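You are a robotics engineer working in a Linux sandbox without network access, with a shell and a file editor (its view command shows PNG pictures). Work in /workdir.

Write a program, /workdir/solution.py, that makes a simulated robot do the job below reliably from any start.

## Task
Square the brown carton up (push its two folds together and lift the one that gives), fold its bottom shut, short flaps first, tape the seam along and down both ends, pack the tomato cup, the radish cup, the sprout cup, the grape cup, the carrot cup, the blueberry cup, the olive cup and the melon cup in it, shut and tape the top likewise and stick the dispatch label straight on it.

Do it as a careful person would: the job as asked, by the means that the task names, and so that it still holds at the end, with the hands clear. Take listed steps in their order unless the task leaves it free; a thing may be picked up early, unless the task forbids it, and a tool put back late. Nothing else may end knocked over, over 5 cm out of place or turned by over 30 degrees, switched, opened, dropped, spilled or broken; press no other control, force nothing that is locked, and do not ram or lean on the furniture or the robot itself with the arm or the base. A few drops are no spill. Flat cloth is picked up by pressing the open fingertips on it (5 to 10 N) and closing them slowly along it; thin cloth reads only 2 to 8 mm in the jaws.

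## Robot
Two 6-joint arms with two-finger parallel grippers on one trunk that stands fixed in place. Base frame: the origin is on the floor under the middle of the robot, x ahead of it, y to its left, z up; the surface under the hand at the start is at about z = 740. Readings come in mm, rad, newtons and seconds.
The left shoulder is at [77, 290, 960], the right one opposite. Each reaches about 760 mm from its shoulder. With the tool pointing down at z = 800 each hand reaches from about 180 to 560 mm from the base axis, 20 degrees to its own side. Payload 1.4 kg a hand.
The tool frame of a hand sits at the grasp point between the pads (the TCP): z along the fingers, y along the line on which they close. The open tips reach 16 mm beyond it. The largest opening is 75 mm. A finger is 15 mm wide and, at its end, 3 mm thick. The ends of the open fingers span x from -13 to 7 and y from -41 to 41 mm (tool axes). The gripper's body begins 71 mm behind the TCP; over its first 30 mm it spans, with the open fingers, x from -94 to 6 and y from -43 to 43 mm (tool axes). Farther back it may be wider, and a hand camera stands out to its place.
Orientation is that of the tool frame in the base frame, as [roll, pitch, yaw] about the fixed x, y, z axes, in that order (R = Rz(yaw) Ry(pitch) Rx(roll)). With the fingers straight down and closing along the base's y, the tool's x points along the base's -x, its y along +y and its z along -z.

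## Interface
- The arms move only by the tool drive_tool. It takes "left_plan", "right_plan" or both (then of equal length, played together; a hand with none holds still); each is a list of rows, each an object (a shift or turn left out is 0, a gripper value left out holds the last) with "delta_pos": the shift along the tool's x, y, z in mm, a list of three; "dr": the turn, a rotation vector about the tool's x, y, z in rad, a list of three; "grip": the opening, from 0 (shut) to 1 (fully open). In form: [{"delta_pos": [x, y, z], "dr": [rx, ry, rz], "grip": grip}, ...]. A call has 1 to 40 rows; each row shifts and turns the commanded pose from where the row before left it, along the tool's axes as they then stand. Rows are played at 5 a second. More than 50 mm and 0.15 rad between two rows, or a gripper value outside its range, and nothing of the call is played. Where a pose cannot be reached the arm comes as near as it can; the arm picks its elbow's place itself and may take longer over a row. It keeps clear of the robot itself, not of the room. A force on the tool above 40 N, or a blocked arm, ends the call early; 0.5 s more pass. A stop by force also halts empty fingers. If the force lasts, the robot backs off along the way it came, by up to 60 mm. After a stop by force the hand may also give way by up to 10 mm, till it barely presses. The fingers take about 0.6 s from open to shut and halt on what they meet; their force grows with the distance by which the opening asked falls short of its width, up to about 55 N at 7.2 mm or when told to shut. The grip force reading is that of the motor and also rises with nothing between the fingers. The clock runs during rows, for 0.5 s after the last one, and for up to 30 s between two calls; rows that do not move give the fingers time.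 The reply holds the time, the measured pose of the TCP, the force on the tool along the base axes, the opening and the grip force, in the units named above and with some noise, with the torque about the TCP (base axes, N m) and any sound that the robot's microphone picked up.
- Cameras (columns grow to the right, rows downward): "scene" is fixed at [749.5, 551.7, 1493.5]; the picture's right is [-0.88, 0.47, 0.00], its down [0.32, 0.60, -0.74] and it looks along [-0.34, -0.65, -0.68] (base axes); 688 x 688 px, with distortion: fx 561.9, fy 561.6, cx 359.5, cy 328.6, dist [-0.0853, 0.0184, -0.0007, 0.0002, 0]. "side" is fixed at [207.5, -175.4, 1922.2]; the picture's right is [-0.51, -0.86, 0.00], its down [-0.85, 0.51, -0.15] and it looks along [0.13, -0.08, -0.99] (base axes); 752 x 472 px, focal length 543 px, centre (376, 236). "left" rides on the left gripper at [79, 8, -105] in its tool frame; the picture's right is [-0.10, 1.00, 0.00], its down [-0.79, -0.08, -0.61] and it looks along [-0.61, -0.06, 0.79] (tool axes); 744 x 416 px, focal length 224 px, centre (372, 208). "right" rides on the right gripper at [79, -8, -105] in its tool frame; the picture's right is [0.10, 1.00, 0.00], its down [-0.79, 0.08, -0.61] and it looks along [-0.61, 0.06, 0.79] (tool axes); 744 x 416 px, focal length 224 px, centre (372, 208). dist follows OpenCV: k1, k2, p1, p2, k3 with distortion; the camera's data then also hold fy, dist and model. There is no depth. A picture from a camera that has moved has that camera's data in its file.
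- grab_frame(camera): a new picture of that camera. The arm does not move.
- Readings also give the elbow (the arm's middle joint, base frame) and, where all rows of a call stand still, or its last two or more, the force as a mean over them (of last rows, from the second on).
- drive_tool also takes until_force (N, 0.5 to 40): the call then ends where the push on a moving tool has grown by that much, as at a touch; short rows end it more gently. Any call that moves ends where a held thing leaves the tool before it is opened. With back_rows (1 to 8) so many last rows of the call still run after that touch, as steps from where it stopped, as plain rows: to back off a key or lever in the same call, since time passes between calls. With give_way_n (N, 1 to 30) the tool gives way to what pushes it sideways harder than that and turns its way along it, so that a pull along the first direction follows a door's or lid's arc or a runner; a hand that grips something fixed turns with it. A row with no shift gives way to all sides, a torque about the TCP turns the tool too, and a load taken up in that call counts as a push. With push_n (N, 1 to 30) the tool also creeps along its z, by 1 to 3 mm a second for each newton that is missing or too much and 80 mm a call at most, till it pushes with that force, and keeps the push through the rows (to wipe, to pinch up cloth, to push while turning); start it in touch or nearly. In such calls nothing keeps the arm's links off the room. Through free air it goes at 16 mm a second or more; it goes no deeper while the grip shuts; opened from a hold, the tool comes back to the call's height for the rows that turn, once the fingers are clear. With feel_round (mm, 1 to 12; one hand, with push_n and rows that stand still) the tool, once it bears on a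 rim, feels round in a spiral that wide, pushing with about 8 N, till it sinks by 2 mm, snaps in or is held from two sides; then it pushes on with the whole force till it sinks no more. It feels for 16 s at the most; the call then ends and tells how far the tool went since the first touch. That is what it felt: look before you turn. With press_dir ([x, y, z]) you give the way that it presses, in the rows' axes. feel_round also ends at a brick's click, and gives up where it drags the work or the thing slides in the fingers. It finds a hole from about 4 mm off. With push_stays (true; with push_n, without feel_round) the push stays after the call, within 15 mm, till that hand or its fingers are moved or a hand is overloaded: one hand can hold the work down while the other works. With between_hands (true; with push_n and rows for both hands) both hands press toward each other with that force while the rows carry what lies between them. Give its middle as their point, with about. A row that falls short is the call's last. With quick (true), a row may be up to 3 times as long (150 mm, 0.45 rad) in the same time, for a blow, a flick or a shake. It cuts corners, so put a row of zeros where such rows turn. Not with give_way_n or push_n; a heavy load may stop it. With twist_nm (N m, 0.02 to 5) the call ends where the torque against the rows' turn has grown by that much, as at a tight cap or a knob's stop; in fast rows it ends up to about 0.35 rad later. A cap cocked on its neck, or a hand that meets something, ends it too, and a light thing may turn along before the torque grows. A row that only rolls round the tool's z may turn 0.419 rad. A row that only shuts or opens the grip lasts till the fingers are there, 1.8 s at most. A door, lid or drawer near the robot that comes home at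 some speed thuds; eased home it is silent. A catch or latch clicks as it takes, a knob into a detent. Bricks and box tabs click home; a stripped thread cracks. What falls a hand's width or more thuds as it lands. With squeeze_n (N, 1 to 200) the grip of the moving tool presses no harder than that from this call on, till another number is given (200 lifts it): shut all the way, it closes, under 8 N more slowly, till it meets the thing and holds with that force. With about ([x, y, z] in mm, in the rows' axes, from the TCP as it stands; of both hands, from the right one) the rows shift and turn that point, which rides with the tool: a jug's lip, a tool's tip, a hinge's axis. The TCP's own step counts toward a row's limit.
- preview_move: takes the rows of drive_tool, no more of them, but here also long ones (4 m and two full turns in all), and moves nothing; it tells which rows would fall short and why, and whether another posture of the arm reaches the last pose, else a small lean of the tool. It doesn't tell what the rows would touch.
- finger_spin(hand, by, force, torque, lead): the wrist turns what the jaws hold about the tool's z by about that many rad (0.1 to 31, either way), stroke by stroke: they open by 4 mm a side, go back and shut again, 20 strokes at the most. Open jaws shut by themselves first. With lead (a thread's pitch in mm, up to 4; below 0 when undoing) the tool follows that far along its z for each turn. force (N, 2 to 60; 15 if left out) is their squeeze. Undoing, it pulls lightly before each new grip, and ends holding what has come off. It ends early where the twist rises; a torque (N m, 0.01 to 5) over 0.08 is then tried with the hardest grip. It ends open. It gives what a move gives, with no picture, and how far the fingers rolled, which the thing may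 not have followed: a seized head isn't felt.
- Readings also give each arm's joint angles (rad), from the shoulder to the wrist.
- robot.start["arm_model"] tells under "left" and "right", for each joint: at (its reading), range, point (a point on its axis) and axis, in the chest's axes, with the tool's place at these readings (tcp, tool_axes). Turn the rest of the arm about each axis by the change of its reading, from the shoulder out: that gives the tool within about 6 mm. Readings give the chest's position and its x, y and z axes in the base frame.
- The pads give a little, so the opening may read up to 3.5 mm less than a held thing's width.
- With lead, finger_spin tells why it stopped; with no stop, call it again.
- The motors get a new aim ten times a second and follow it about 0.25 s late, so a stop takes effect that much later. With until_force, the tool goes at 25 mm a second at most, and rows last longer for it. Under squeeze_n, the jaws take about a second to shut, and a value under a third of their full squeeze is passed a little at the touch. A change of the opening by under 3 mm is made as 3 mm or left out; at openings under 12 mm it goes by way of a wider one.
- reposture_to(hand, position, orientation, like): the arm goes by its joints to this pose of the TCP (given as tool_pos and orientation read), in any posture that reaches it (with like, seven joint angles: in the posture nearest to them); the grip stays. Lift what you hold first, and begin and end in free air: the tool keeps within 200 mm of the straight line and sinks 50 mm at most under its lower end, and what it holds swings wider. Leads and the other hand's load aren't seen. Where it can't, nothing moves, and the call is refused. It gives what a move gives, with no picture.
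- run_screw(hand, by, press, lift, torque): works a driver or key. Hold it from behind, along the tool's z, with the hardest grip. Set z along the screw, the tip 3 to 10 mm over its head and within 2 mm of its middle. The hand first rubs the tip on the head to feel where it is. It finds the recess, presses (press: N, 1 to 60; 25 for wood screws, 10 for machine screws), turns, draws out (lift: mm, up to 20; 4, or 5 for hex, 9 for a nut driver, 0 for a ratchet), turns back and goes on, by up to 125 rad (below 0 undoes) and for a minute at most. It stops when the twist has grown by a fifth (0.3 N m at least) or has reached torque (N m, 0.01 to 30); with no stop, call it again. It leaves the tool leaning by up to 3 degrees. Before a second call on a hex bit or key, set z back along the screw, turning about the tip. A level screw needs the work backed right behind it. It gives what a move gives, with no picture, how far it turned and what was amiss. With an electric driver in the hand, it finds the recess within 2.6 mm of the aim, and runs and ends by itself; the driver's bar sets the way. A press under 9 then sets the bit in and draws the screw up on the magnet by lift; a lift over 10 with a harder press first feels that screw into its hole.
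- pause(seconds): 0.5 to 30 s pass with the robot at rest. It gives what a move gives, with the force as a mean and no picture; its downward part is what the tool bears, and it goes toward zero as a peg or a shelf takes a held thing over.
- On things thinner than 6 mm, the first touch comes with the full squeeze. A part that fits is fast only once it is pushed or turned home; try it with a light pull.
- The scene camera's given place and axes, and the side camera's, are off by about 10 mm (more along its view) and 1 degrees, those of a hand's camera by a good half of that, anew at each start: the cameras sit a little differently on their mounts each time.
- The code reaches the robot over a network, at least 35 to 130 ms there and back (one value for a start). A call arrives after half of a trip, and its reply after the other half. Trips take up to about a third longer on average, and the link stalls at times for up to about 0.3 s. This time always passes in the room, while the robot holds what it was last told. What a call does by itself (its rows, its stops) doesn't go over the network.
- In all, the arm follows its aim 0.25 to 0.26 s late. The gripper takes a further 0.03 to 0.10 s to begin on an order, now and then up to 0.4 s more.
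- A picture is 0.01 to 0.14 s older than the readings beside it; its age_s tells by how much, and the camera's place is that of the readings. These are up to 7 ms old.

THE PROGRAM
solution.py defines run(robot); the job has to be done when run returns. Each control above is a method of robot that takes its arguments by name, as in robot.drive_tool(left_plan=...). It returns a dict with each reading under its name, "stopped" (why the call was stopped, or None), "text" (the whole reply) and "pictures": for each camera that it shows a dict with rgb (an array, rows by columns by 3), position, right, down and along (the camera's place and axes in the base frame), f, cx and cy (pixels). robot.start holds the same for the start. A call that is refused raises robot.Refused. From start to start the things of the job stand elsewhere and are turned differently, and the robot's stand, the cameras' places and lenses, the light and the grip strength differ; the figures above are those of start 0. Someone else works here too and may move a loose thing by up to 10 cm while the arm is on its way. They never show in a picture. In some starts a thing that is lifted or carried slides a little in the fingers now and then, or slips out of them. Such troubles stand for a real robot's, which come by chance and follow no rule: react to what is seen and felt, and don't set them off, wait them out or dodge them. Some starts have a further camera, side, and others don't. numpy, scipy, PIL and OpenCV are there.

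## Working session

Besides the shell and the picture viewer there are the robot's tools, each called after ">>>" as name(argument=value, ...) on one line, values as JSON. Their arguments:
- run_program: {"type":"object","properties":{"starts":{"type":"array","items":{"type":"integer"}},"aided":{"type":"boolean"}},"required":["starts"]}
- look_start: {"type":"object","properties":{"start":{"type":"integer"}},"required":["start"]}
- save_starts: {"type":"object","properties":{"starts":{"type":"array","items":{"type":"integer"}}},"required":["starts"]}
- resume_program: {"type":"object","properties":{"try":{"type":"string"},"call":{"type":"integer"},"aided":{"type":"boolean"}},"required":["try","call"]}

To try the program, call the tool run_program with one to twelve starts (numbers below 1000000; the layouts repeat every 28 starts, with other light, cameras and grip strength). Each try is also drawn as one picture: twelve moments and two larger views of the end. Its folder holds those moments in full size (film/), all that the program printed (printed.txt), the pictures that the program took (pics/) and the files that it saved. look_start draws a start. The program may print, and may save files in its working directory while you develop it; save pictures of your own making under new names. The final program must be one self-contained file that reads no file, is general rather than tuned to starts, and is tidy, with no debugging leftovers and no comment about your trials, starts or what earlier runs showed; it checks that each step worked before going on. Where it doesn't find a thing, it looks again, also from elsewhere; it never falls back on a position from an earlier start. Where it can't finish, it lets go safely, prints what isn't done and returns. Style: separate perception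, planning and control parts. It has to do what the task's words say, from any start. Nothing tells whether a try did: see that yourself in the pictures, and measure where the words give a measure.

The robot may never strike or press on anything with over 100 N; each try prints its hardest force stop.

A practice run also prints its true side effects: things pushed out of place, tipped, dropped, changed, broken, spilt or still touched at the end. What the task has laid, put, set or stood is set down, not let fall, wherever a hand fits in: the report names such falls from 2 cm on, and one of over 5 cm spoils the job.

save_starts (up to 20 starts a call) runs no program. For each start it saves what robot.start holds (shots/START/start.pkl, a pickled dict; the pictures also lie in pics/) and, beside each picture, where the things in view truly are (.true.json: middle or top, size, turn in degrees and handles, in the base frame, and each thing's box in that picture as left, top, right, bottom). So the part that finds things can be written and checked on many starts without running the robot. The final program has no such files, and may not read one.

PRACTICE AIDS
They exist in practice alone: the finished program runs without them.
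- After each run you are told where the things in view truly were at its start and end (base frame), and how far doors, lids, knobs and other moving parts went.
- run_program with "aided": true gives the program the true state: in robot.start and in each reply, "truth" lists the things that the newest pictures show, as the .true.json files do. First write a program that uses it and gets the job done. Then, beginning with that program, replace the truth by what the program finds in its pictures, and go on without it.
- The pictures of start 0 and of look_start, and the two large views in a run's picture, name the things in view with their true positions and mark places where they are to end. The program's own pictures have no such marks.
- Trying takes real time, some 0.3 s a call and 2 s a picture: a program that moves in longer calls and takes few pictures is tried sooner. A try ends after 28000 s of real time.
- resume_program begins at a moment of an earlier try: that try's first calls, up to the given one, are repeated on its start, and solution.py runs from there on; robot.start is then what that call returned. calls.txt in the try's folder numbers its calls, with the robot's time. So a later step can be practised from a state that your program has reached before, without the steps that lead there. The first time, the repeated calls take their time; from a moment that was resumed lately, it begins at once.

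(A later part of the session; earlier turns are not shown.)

View /workdir/tmp/m.png

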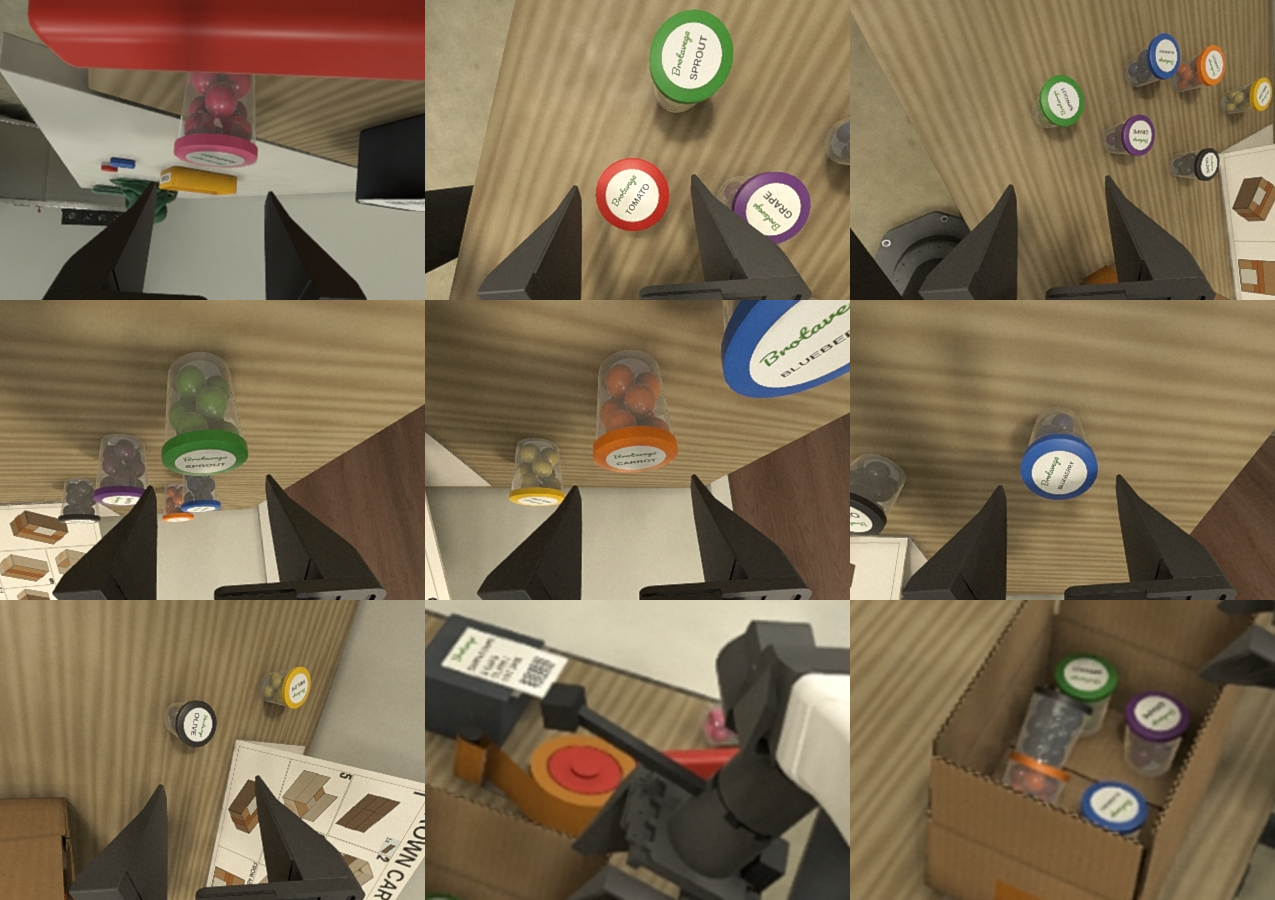

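```bash
cd /workdir; ls; wc -l src/*.py dev/*.py
```

```text
__pycache__
dev
dry.sh
film.py
mk.sh
mont.py
pics
runs
shots
solution.py
src
start0
tmp
   160 src/10_geometry.py
   132 src/20_kinematics.py
   111 src/30_body.py
   141 src/35_things.py
   147 src/40_views.py
    83 src/42_calibration.py
   167 src/50_paths.py
   118 src/52_grips.py
   173 src/54_carton_moves.py
    32 src/56_tape_moves.py
   206 src/60_arms.py
    98 src/70_job.py
   114 src/72_handling.py
   136 src/74_carton_work.py
    74 src/76_taping.py
    84 src/80_job.py
   118 dev/arms.py
   179 dev/body.py
    21 dev/cam.py
   241 dev/ctl.py
    20 dev/e1.py
    41 dev/e10.py
    28 dev/e11.py
    29 dev/e12.py
    27 dev/e13.py
    20 dev/e14.py
    46 dev/e15.py
    45 dev/e16.py
    65 dev/e17.py
    12 dev/e18.py
    87 dev/e19.py
    19 dev/e2.py
    25 dev/e20.py
    19 dev/e21.py
    22 dev/e22.py
    15 dev/e23.py
    17 dev/e24.py
    13 dev/e25.py
    18 dev/e26.py
    12 dev/e27.py
    11 dev/e28.py
    23 dev/e29.py
    11 dev/e3.py
    16 dev/e4.py
    19 dev/e5.py
    14 dev/e6.py
    18 dev/e7.py
    31 dev/e8.py
    28 dev/e9.py
    43 dev/fake.py
   100 dev/harness.py
   218 dev/kin.py
   194 dev/lib2.py
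   159 dev/plans.py
    46 dev/t0.py
   131 dev/tools.py
   148 dev/truth.py
   105 dev/world.py
     7 dev/x1.py
    13 dev/x2.py
     5 dev/x3.py
     4 dev/x4.py
  4459 total
```

```bash
cd /workdir; cat src/52_grips.py src/72_handling.py
```

```text
# ============================================== planning: cups and the tape gun

CUP_GRIP = 47.0


def cup_grip(foot, head, lean):
    """The tool on an upright cup. A hand that leans far takes it higher up, and with its very ends."""
    far = max(0.0, abs(lean) - 35) / 30
    return backed(down(foot + Z * (CUP_GRIP + 3 * far), head, lean), 9 * far)


def grip_options(kin, hand, room, foot, lean):
    """The least strain with which a hand at this lean takes or leaves a cup, and its heading then."""
    balls, options = hand_balls(hand, FULL_OPENING), []
    for aside in range(-180, 180, 15) if abs(lean) < 50 else range(-30, 31, 5):
        head = bearing(foot - kin.base) + aside
        grip = cup_grip(foot, head, lean)
        if kin.slack(grip) > 0:
            poses = (grip, shifted(grip, Z * 70))
            options.append((max(strain(kin, T, room, balls, want=18)[0] for T in poses) + abs(aside) / 1000, head))
    return min(options, default=(9.0, 0.0))


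def plan_cup_move(kin, hand, room, foot, spots):
    """The best (strain, lean, heading at the cup, spot, heading there) by which to move a cup to one of the spots."""
    plans = []
    for lean in (0, 15, 30, 42, 52, 60, 66):
        value, head = grip_options(kin, hand, room, foot, lean)
        for rank, spot in enumerate(spots if value < 1 else []):
            there, last = grip_options(kin, hand, room, spot, lean)
            plans.append((max(value, there) + lean / 250 + rank / 40, lean, head, spot, last))
            if there < 0.3:
                break
    return min(plans, key=lambda plan: plan[0], default=(9.0,))


def free_spots(world, room, near, keep_out):
    """Places on the table with room for a cup and a hand round it, those closest to `near` first."""
    grid = plane_grid((150, -750), (800, 650), 25.0, TABLE).reshape(-1, 3)
    balls = np.column_stack([grid + Z * 30, np.full(len(grid), CUP_RADIUS)])
    gaps = room.without("table").gaps(balls).min(0)
    if len(keep_out):
        apart = np.linalg.norm(balls[:, None, :3] - keep_out[None, :, :3], axis=2) - keep_out[:, 3] - CUP_RADIUS
        gaps = np.minimum(gaps, apart.min(1) + 10)
    spots = [(norm(p - near) - 2 * min(free, 70), k) for k, (p, free) in enumerate(zip(grid, gaps))
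             if free > 32 and world.overhang([p]) < -15]
    return [grid[k] for _, k in sorted(spots)[:24]]


SLOTS = [(x, y) for x in (-92, 92, -27, 32) for y in (49, -31)]
FLOOR = -42.0
RELEASE = 61.0


def plan_packing(kin, hand, room, carton, slot, lean):
    """How a hand that holds a cup at this lean stands it in a slot: the strain, and the tool's poses from above the
    flaps down. The cup goes in a little aslant, which keeps the hand off the flaps."""
    foot, fingers, things = apply(carton.T, [*slot, FLOOR]), close_hand(hand, RELEASE), room.without("table")
    rims = np.array([[*(heading(way) * CUP_RADIUS + Z * height), 0] for way in range(0, 360, 30) for height in (9, CUP_HEIGHT)])
    inward, outward = flat(carton.T[:3, 3] - foot), about(np.zeros(3), cross(foot - kin.base, Z), 12)

    def cup_pose(p):
        tilt = carton.T[:3, :3] @ vec(p[1], p[2], 0)
        return pose(rot(np.radians(tilt)), foot + carton.T[:3, :3] @ vec(p[3], p[4], CUP_RADIUS * sind(norm(tilt))))

    def way_in(p):
        C, grip = cup_pose(p), cup_grip(np.zeros(3), p[0], lean)
        entry = pose(outward[:3, :3] @ C[:3, :3], C[:3, 3] + Z * 190 + 0.35 * inward)
        return [entry @ grip, shifted(C, Z * 90 + 0.08 * inward) @ grip, C @ pose(None, Z * 36) @ grip, C @ grip]

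    def trouble(p):
        poses = way_in(p)
        value = max(strain(kin, poses[-1], room, fingers, want=9)[0], *[1 - kin.slack(T) / 0.25 for T in poses[:2]],
                    1 - things.gaps(placed(cup_pose(p), rims)).min() / 4)
        return value + norm(p[1:3]) / 80 + norm(p[3:]) / 40 + max(0, norm(p[1:3]) - 18, np.abs(p[3:]).max() - 4) / 3

    own = bearing(carton.T[:3, 0] * SIDE[hand])
    seeds = [(own + aside, slot[1] / 4.5, tilt * np.sign(-slot[0]), 0, 0) for aside in (-20, 0, 20) for tilt in (0, 6, 12)]
    p, value = minimise(trouble, seeds, (6, 2.5, 3, 1.2, 1.2), rounds=20)
    return value, way_in(p)


def plan_cup_into(kin, hand, room, carton, foot, slot):
    """The best (strain, lean, heading at the cup, tool poses in the carton) by which to pack a cup."""
    ahead, plans = slot[0] * SIDE[hand], []
    for lean in (-35, -27, -18) if ahead < -60 else (-12, 0, 10) if ahead < 0 else (18, 30, 42) if ahead < 60 else (32, 42, 52):
        value, head = grip_options(kin, hand, room, foot, lean)
        if value < 1:
            there, way = plan_packing(kin, hand, room, carton, slot, lean)
            plans.append((max(value, there) + 0.1 * min(value, there) + max(0, abs(lean) - 30) / 150, lean, head, way))
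    return min(plans, key=lambda plan: plan[0], default=(9.0,))


CARRY_GRIP = pose(axes_zy(-Z, Y), [15, 0, 0])
TAPING_GRIP = pose(axes_zy(-Z, -Y), [40, 0, 0])


def plan_gun_rest(kin, world, room, keep_out):
    """A place for the lying gun where the hand can leave it and take it again the other way round."""
    balls, things = hand_balls("right", 52), room.without("table").plus(work=keep_out)

    def gun_at_rest(p):
        return pose(turn(Z, p[2]), [p[0], p[1], TABLE + GUN_HEIGHT])

    def trouble(p):
        G = gun_at_rest(p)
        values = [strain(kin, shifted(G @ grip, Z * up), room, balls, want=12)[0]
                  for grip in (CARRY_GRIP, TAPING_GRIP) for up in (0, 110)]
        return max(*values, 1 - things.gaps(placed(G, GUN_BALLS)).min() / 22,
                   1 + world.overhang(apply(G, [[20, 0, 0], [118, 26, 0], [200, -10, 0]])) / 25)

    home = world.gun[:3, 3]
    seeds = [(home[0] + x, home[1] + y, bearing(home + vec(x, y, 0) - kin.base) + yaw)
             for x in (-40, 30, 100) for y in (-200, -130, -60, 10) for yaw in (-95, 80, 100)]
    p, _ = minimise(lambda p: max(trouble(p), 0.2) + norm(p[:2] - home[:2]) / 3000, seeds, (30, 30, 12), rounds=20)
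    return gun_at_rest(p), trouble(p)


# =============================================== control: cups and the tape gun

class Handling:
    """Takes, carries and sets down the cups and the tape gun."""

    def __init__(self, arms, eyes):
        self.arms, self.eyes, self.world = arms, eyes, arms.world

    def hand_for(self, name):
        hand = "left" if self.world.cups[name][1] > -130 else "right"
        self.arms.park(OTHER[hand])
        return hand

    def take_cup(self, hand, name, head, lean):
        """False if the cup is no longer where it was seen, or has not come with the hand."""
        arms, foot = self.arms, self.world.cups[name]
        grip = cup_grip(foot, head, lean)
        arms.travel(hand, shifted(grip, Z * 70), grip=FULL_OPENING)
        arms.move(hand, shifted(grip, Z * 38))
        arms.settle(hand, shifted(grip, Z * 38))
        self.eyes.note_cups(arms.look(hand))
        if norm(self.world.cups[name] - foot) > 5:
            arms.move(hand, shifted(grip, Z * 70))
            return False
        arms.move(hand, shifted(arms.aim[hand], -Z * 38), step=15)
        arms.grip(hand, 0, 2, squeeze_n=12)
        if not 44 < arms.opening(hand) < 58:
            arms.grip(hand, FULL_OPENING, 2)
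            arms.move(hand, shifted(grip, Z * 70))
            return False
        del self.world.cups[name]
        arms.load[hand] = Load(placed(inv(grip), cup_balls(foot)), 0.5)
        arms.move(hand, shifted(grip, Z * 80), step=20)
        return True

    def leave_cup(self, hand, name, foot, head, lean):
        arms, grip = self.arms, cup_grip(foot, head, lean)
        arms.travel(hand, shifted(grip, Z * 80))
        arms.move(hand, shifted(grip, Z * 15), shifted(grip, -Z), step=15)
        arms.let_go(hand, FULL_OPENING)
        self.world.cups[name] = foot
        arms.move(hand, shifted(grip, Z * 70), step=20)

    def shift_cup(self, name, near, keep_out):
        """Stands a cup on a free spot of the table, close to `near` and clear of the given balls."""
        arms, world, hand = self.arms, self.world, self.hand_for(name)
        for _ in range(4):
            foot = self.eyes.cup(hand, name)
            room = arms.room(hand).without(name)
            value, *plan = plan_cup_move(arms.kin[hand], hand, room, foot, free_spots(world, room, near, keep_out))
            if value > 1.3:
                break
            lean, head, spot, last = plan
            if self.take_cup(hand, name, head, lean):
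                return self.leave_cup(hand, name, spot, last, lean)
        raise Trouble("there is no way to move the %s cup" % name)

    def lower_into_carton(self, hand, name, slot, way):
        arms = self.arms
        arms.travel(hand, way[0])
        arms.move(hand, way[1], step=15)
        arms.settle(hand, way[1], np.zeros(3), within=1.0)
        bias = arms.aim[hand][:3, 3] - way[1][:3, 3]
        arms.move(hand, shifted(way[2], bias), shifted(way[3], bias), step=10)
        arms.let_go(hand, RELEASE)
        self.world.cups[name] = apply(self.world.carton.T, [*slot, FLOOR])
        self.world.packed.append(name)
        arms.move(hand, shifted(way[2], bias), shifted(way[1], bias), way[0], step=15)

    def pack(self, name, slot):
        """Stands a cup in a slot of the carton, if need be by way of a handier spot on the table."""
        arms, world, relays = self.arms, self.world, 0
        for _ in range(6):
            hand = self.hand_for(name)
            foot = self.eyes.cup(hand, name)
            value, *plan = plan_cup_into(arms.kin[hand], hand, arms.room(hand).without(name), world.carton, foot, slot)
            print("  pack", name, round(value, 2), plan[:2])
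            if value < (0.75, 0.95, 1.2)[relays]:
                lean, head, way = plan
                if self.take_cup(hand, name, head, lean):
                    return self.lower_into_carton(hand, name, slot, way)
            elif relays < 2:
                self.shift_cup(name, flat(arms.kin[hand].base) + X * (340 - 40 * relays) + Z * TABLE, np.zeros((0, 4)))
                relays += 1
        raise Trouble("there is no way to pack the %s cup" % name)

    def clear(self, balls, keep_out):
        """Moves the cups that stand among the balls out of the way."""
        for name, foot in list(self.world.cups.items()):
            if Room({name: [cup_shape(foot)]}).clearance(balls) < 12:
                self.shift_cup(name, foot, np.vstack([balls, keep_out]))

    def take_gun(self, grip):
        arms, hand = self.arms, "right"
        T = self.eyes.gun() @ grip
        arms.travel(hand, shifted(T, Z * 110), grip=52)
        arms.move(hand, shifted(T, Z * 45))
        arms.settle(hand, shifted(T, Z * 45))
        arms.move(hand, shifted(arms.aim[hand], -Z * 45), step=15)
        arms.grip(hand, 0, 2, squeeze_n=200)
        if not 17 < arms.opening(hand) < 25:
            raise Trouble("the tape gun is not in the fingers")
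        self.world.gun, arms.load[hand] = None, gun_load(grip)
        arms.move(hand, shifted(T, Z * 90), step=15)

    def leave_gun(self, G, grip):
        arms, hand, T = self.arms, "right", G @ grip
        arms.travel(hand, shifted(T, Z * 90), pace=0.6)
        arms.move(hand, shifted(T, Z * 15), T, step=15)
        arms.let_go(hand, 52)
        self.world.gun = G
        arms.move(hand, shifted(T, Z * 110))
```

```bash
cd /workdir; cat src/10_geometry.py src/30_body.py src/35_things.py
```

```text
"""Squares up, tapes, packs, shuts and labels a carton with two soft arms.

The parts, in order: geometry and kinematics, models of the things, perception, planning, control, the job.
Lengths are in mm, forces in N, angles in degrees unless they are joint angles or rotation vectors.
"""
import copy
import itertools
import math

import cv2
import numpy as np
from scipy.optimize import least_squares
from scipy.spatial.transform import Rotation

# ================================================================ geometry

X, Y, Z = np.eye(3)
HANDS = ("left", "right")
SIDE = {"left": 1, "right": -1}
OTHER = {"left": "right", "right": "left"}


def vec(*values):
    return np.array(values, float)


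def unit(v):
    v = np.asarray(v, float)
    return v / max(float(np.linalg.norm(v)), 1e-12)


def norm(v):
    return float(np.linalg.norm(v))


def cross(a, b):
    return np.array([a[1] * b[2] - a[2] * b[1], a[2] * b[0] - a[0] * b[2], a[0] * b[1] - a[1] * b[0]])


def sind(degrees):
    return math.sin(math.radians(degrees))


def cosd(degrees):
    return math.cos(math.radians(degrees))


def rot(rotvec):
    return cv2.Rodrigues(np.asarray(rotvec, float))[0]


def turn(axis, degrees):
    return rot(unit(axis) * math.radians(degrees))


def rotvec_of(R):
    return Rotation.from_matrix(R).as_rotvec()


def pose(R=None, p=(0, 0, 0)):
    T = np.eye(4)
    if R is not None:
        T[:3, :3] = R
    T[:3, 3] = p
    return T


def inv(T):
    return pose(T[:3, :3].T, -T[:3, :3].T @ T[:3, 3])


def apply(T, points):
    return np.asarray(points, float) @ T[:3, :3].T + T[:3, 3]


def shifted(T, d):
    return pose(T[:3, :3], T[:3, 3] + np.asarray(d, float))


def about(point, axis, degrees):
    """The rigid motion that turns about a line."""
    R = turn(axis, degrees)
    point = np.asarray(point, float)
    return pose(R, point - R @ point)


def axes_zx(z, x):
    z = unit(z)
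    x = unit(np.asarray(x, float) - z * np.dot(x, z))
    return np.column_stack([x, cross(z, x), z])


def axes_zy(z, y):
    z = unit(z)
    y = unit(np.asarray(y, float) - z * np.dot(y, z))
    return np.column_stack([cross(y, z), y, z])


def heading(degrees):
    return vec(math.cos(math.radians(degrees)), math.sin(math.radians(degrees)), 0)


def bearing(v):
    return math.degrees(math.atan2(v[1], v[0]))


def wrap(degrees, period=360.0):
    return (degrees + period / 2) % period - period / 2


def blend(A, B, s):
    return pose(A[:3, :3] @ rot(rotvec_of(A[:3, :3].T @ B[:3, :3]) * s), A[:3, 3] * (1 - s) + B[:3, 3] * s)


def gap(A, B):
    """Distance (mm) and angle (rad) between two poses."""
    c = (np.trace(A[:3, :3].T @ B[:3, :3]) - 1) / 2
    return norm(A[:3, 3] - B[:3, 3]), math.acos(max(-1.0, min(1.0, c)))


def flat(v):
    return vec(v[0], v[1], 0)


def down(p, head=0.0, lean=0.0):
    """A tool pose with the fingers down, leaning toward `head`, and closing across that way."""
    return pose(turn(Z, head) @ turn(Y, -lean) @ axes_zx(-Z, -X), p)


def attitude(head, pitch, roll):
    """Tool axes: the fingers point toward `head` and `pitch` degrees down; with no roll they close level."""
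    return turn(Z, head) @ turn(Y, pitch - 90) @ axes_zx(-Z, -X) @ turn(Z, roll)


def tool_at(place, R, point):
    """The pose with these axes that has one of its points at the place."""
    return pose(R, place - R @ point)


def backed(T, distance):
    return T @ pose(None, -Z * distance)


def minimise(cost, seeds, spread, rounds=14, brood=14, seed=1):
    """A small evolution strategy: the best parameters near the seeds, and their cost."""
    random = np.random.default_rng(seed)
    spread = np.asarray(spread, float)
    pool = sorted(((cost(np.asarray(s, float)), k, np.asarray(s, float)) for k, s in enumerate(seeds)))
    for k in range(rounds):
        parents = pool[:max(1, 4 - 4 * k // rounds)]
        scale = 0.85 ** (k * 14 / rounds)
        for j in range(brood):
            child = parents[j % len(parents)][2] + random.normal(0, 1, len(spread)) * spread * scale
            pool.append((cost(child), len(seeds) + k * brood + j, child))
        pool = sorted(pool)[:4]
    return pool[0][2], pool[0][0]


class Trouble(Exception):
    """A step cannot go on as planned."""


# ======================================================= models: the robot

TABLE = 740.0
TIP = vec(-3, 0, 16)
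FULL_OPENING = 75.0
CAMERA_IN_TOOL = {"left": vec(79, 8, -105), "right": vec(79, -8, -105)}
FINGER_BALLS = np.array([[-3, 1, 12, 4.5], [-5, 2, 3, 9], [-5, 4, -12, 11], [-24, 3, -14, 9], [-6, 8, -32, 13],
                         [-27, 7, -34, 12], [-48, 5, -36, 10], [-6, 15, -58, 16], [-34, 15, -58, 16],
                         [-60, 14, -58, 16], [-83, 14, -62, 16]], float)
FINGERTIPS = [0, 1, len(FINGER_BALLS), len(FINGER_BALLS) + 1]
FINGER_ENDS = [k + n for n in (0, len(FINGER_BALLS)) for k in range(4)]
FINGERS = list(range(2 * len(FINGER_BALLS)))
PALM_BALLS = np.array([[-12, 26, -84, 20], [-12, -26, -84, 20], [-76, 26, -84, 20], [-76, -26, -84, 20],
                       [-44, 18, -92, 28], [-44, -18, -92, 28], [-44, 0, -128, 35], [-44, 0, -166, 36],
                       [12, 0, -98, 14], [38, 0, -101, 9], [57, 0, -103, 9]], float)


def box(T, half):
    return T, np.asarray(half, float), False


def drum(T, radius, half_height):
    return T, vec(radius, radius, half_height), True


def hand_balls(hand, opening):
    """Balls (x, y, z, radius) that cover a hand, in its tool frame; the fingers' balls come first."""
    one = FINGER_BALLS + vec(0, opening / 2, 0, 0)
    return np.vstack([one, one * vec(1, -1, 1, 1), PALM_BALLS, np.append(CAMERA_IN_TOOL[hand], 20)])


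def close_hand(hand, opening):
    """Like hand_balls, for tight places: the fingers as points on their edges."""
    edges = [np.linspace([x0, y0, 16, 0], [x1, y1, -57, 0], 11) for x0, x1 in ((-12, -96), (-5, -45), (2, 5))
             for y0, y1 in ((0, 0), (3.5, 27))]
    one = np.vstack(edges) + vec(0, opening / 2, 0, 0)
    return np.vstack([one, one * vec(1, -1, 1, 1), hand_balls(hand, opening)[len(FINGERS):]])


def placed(T, balls):
    return np.column_stack([apply(T, balls[:, :3]), balls[:, 3]])


def arm_balls(kin, q, tool_balls):
    """Balls that cover the hand (first) and the moving links of an arm."""
    links = kin.chain(q)
    shoulder, elbow, pitch = (apply(links[k], kin.points[k + 1]) for k in range(3))
    wrist = apply(links[3], kin.wrist0)
    motor = wrist + 1.4 * (apply(links[3], kin.points[4]) - wrist)
    along = unit(pitch - elbow)
    knee = elbow + 14 * along + 56 * cross(along, links[0][:3, :3] @ kin.side0)
    centres = [motor, (motor + pitch) / 2] + [pitch + (knee - pitch) * s for s in (0, 0.2, 0.4, 0.6, 0.8, 1)] \
        + [elbow + (shoulder - elbow) * s for s in (0, 0.15, 0.3)]
    radii = [36, 36, 42, 38, 38, 42, 48, 48, 48, 42, 42]
    return np.vstack([placed(links[-1] @ kin.tool0, tool_balls), np.column_stack([centres, radii])])


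class Room:
    """What an arm has to keep clear of: named groups of boxes and drums, and balls."""

    def __init__(self, groups, balls=None):
        self.groups = groups
        shapes = [s for group in groups.values() for s in group]
        self.names = [name for name, group in groups.items() for _ in group]
        self.axes = np.array([s[0][:3, :3] for s in shapes])
        self.offsets = np.einsum("sj,sjk->sk", np.array([s[0][:3, 3] for s in shapes]), self.axes)[:, None]
        self.halves = np.array([s[1] for s in shapes])[:, None]
        self.round = np.array([s[2] for s in shapes])
        self.balls = balls

    def without(self, *names):
        return Room({k: v for k, v in self.groups.items() if k not in names}, self.balls)

    def plus(self, **groups):
        return Room({**self.groups, **groups}, self.balls)

    def gaps(self, balls):
        """The free distance from each shape (rows) to each ball (columns)."""
        local = np.abs(balls[:, :3] @ self.axes - self.offsets)
        local[self.round, :, 0] = np.hypot(local[self.round, :, 0], local[self.round, :, 1])
        local[self.round, :, 1] = 0
        out = local - self.halves
        return np.sqrt((np.maximum(out, 0) ** 2).sum(2)) + np.minimum(out.max(2), 0) - balls[:, 3]

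    def clearance(self, balls):
        least = self.gaps(balls).min()
        return float(least if self.balls is None else min(least, ball_gap(balls, self.balls)))


def ball_gap(a, b):
    d = np.sqrt(((a[:, None, :3] - b[None, :, :3]) ** 2).sum(2))
    return float((d - a[:, None, 3] - b[None, :, 3]).min())


def screened(eye, points, balls):
    """Which points the balls hide from an eye."""
    rays, centres = np.asarray(points, float).reshape(-1, 3) - eye, balls[:, :3] - eye
    lengths = np.linalg.norm(rays, axis=1)[:, None]
    along = rays @ centres.T / lengths
    aside = (centres ** 2).sum(1) - along ** 2
    return ((along > 0) & (along < lengths) & (aside < balls[:, 3] ** 2)).any(1).reshape(np.shape(points)[:-1])


FIXED_SHAPES = {
    "table": [box(pose(None, [0, 0, TABLE - 100]), [3000, 3000, 100])],
    "robot": [box(pose(None, [0, 0, 830]), [125, 420, 70]), drum(pose(None, [-60, 0, 1200]), 70, 400),
              box(pose(None, [0, 0, 1450]), [170, 120, 110])]
    + [drum(pose(None, [65, 300 * side, 950]), 62, 55) for side in (1, -1)],
}


# ====================================================== models: the things

CUP_RADIUS, CUP_HEIGHT = 27.0, 60.0
HALF_LENGTH, HALF_WIDTH, HALF_HEIGHT, BOARD, FLAP = 125.0, 85.0, 48.0, 4.0, 86.0
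SIDES = ("left", "right", "near", "far")
ROLLER, ROLLER_RADIUS = vec(231, -32, 0), 14.5
GUN_HEIGHT, GUN_WEIGHT, GUN_CENTRE = 29.0, 4.0, vec(95, 15, 0)
GUN_BALLS = np.array([[-45, 0, 0, 22], [-15, 0, 0, 22], [118, 26, 0, 52], [90, 50, 0, 30], [146, 50, 0, 30],
                      [118, 55, 0, 30], [146, 2, 0, 30], [90, 2, 0, 30], [185, -10, 0, 28], [212, -18, 14, 16],
                      [212, -18, -14, 16], [231, -32, 14, 14], [231, -32, -14, 14]], float)


class Load:
    """What a hand holds, in the tool's frame: balls that cover it, its weight and where that acts."""

    def __init__(self, balls, weight=0.0, centre=(0, 0, 0)):
        self.balls, self.weight, self.centre = balls, weight, np.asarray(centre, float)


NO_LOAD = Load(np.zeros((0, 4)))


def gun_load(grip):
    return Load(placed(inv(grip), GUN_BALLS), GUN_WEIGHT, apply(inv(grip), GUN_CENTRE))


class Carton:
    """The carton as a ring of four walls. Its frame has x along the length, toward the robot's right, and z
    through the opening that is being worked on. Flap angles run from 0 (straight on) to 90 (shut)."""

    def __init__(self, T, skew=90.0, upper=None, lower=None):
        self.T, self.skew = T, skew
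        self.upper = dict(upper or dict.fromkeys(SIDES, 0.0))
        self.lower = dict(lower or dict.fromkeys(SIDES, 0.0))

    def but(self, T=None, skew=None, **upper):
        return Carton(self.T if T is None else T, self.skew if skew is None else skew, {**self.upper, **upper},
                      self.lower)

    def wall(self, side):
        """A wall's frame (x along it, y outward, z as the carton's) at its middle, and its half length."""
        slant = vec(cosd(self.skew), sind(self.skew), 0)
        across = vec(slant[1], -slant[0], 0)
        out, middle, half = {"left": (-across, -X * HALF_LENGTH, HALF_WIDTH), "right": (across, X * HALF_LENGTH, HALF_WIDTH),
                             "near": (-Y, -slant * HALF_WIDTH, HALF_LENGTH), "far": (Y, slant * HALF_WIDTH, HALF_LENGTH)}[side]
        return self.T @ pose(axes_zy(Z, out), middle + out * BOARD / 2), half

    def flap(self, side, angle=None, upper=True):
        """A flap's frame on the middle of its crease: x along the crease, y out of its face, z toward its edge."""
        W, half = self.wall(side)
        if angle is None:
            angle = (self.upper if upper else self.lower)[side]
        height = HALF_HEIGHT - (BOARD if half == HALF_WIDTH else 0)
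        return W @ pose(None if upper else turn(Y, 180)) @ pose(turn(X, angle), Z * height)

    def flap_shape(self, side, angle=None, upper=True):
        return box(self.flap(side, angle, upper) @ pose(None, Z * FLAP / 2), [self.wall(side)[1] - 2, BOARD / 2, FLAP / 2])

    def groups(self):
        walls = [box(W, [half + 2, BOARD / 2, HALF_HEIGHT]) for W, half in map(self.wall, SIDES)]
        out = {"carton": walls + [self.flap_shape(side, upper=False) for side in SIDES]}
        return {**out, **{side + " flap": [self.flap_shape(side)] for side in SIDES}}

    def shapes(self):
        return [shape for group in self.groups().values() for shape in group]

    def set_down(self):
        lowest = min(T[2, 3] - np.abs(T[2, :3]) @ half for T, half, _ in self.shapes())
        return self.but(shifted(self.T, Z * (TABLE - lowest)))

    def turned_over(self):
        """The same carton in a frame whose z goes through the other opening."""
        swap = {"left": "left", "right": "right", "near": "far", "far": "near"}
        return Carton(self.T @ pose(turn(X, 180)), 180 - self.skew, {s: self.lower[swap[s]] for s in SIDES},
                      {s: self.upper[swap[s]] for s in SIDES})


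def lying_carton(corner, along, skew):
    """The carton on its long wall, given the left end of that wall on the table and the way along it."""
    middle = corner + along * (HALF_LENGTH + HALF_WIDTH * cosd(skew)) + Z * (BOARD + HALF_WIDTH * sind(skew))
    return Carton(pose(axes_zx(cross(along, Z), along), middle), skew)


def corners(shapes):
    return np.vstack([apply(T, half * np.array(list(itertools.product((-1, 1), repeat=3)))) for T, half, _ in shapes])


def cup_shape(foot):
    return drum(pose(None, foot + Z * CUP_HEIGHT / 2), CUP_RADIUS + 1, CUP_HEIGHT / 2)


def cup_balls(foot):
    return np.array([[*(foot + Z * height), CUP_RADIUS + 1] for height in (26, 38)])


def gun_shapes(G):
    return [box(G, [60, 12, 20]), drum(G @ pose(None, [118, 26, 2]), 55, 30), drum(G @ pose(None, ROLLER), 15, 28),
            box(G @ pose(turn(Z, -55), [197, 0, 0]), [55, 16, 28]), box(G @ pose(None, [150, -10, -27]), [85, 35, 2])]


def feeder_shapes(L):
    """L is the label's frame: y along its length, away from the end that stands out."""
    return [box(L @ pose(None, [0, 28, -38]), [50, 58, 38]), box(L, [38, 57, 1])]


class World:
    def __init__(self):
        self.cups, self.carton, self.gun, self.label, self.leaflet = {}, None, None, None, []
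        self.table, self.packed = None, []

    def outline_table(self):
        """The table is known to be where the things stand."""
        points = [corners(self.carton.shapes()), apply(self.gun, GUN_BALLS[:, :3]), corners(feeder_shapes(self.label))]
        points += [p + heading(way) * CUP_RADIUS for p in self.cups.values() for way in range(0, 360, 45)]
        self.table = cv2.convexHull(np.vstack(points)[:, :2].astype(np.float32))

    def overhang(self, points):
        """How far the points stand out beyond the known table; below 0 if they are all on it."""
        return -min(cv2.pointPolygonTest(self.table, (float(p[0]), float(p[1])), True) for p in points)

    def groups(self):
        out = dict(FIXED_SHAPES)
        out.update({name: [cup_shape(foot)] for name, foot in self.cups.items()})
        if self.carton is not None:
            out.update(self.carton.groups())
        if self.gun is not None:
            out["gun"] = gun_shapes(self.gun)
        if self.label is not None:
            out["feeder"] = feeder_shapes(self.label)
        if self.leaflet:
            out["leaflet"] = self.leaflet
        return out


def filling(shapes):
    """Points, as balls of no size, that fill the parts of the shapes that are as low as a cup."""
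    grid = plane_grid((100, -800), (900, 700), 14.0, 0).reshape(-1, 3)
    balls = np.vstack([np.column_stack([grid + Z * (TABLE + height), np.zeros(len(grid))]) for height in (5, 30, 55)])
    return balls[Room({"shapes": shapes}).gaps(balls).min(0) < 8]
```

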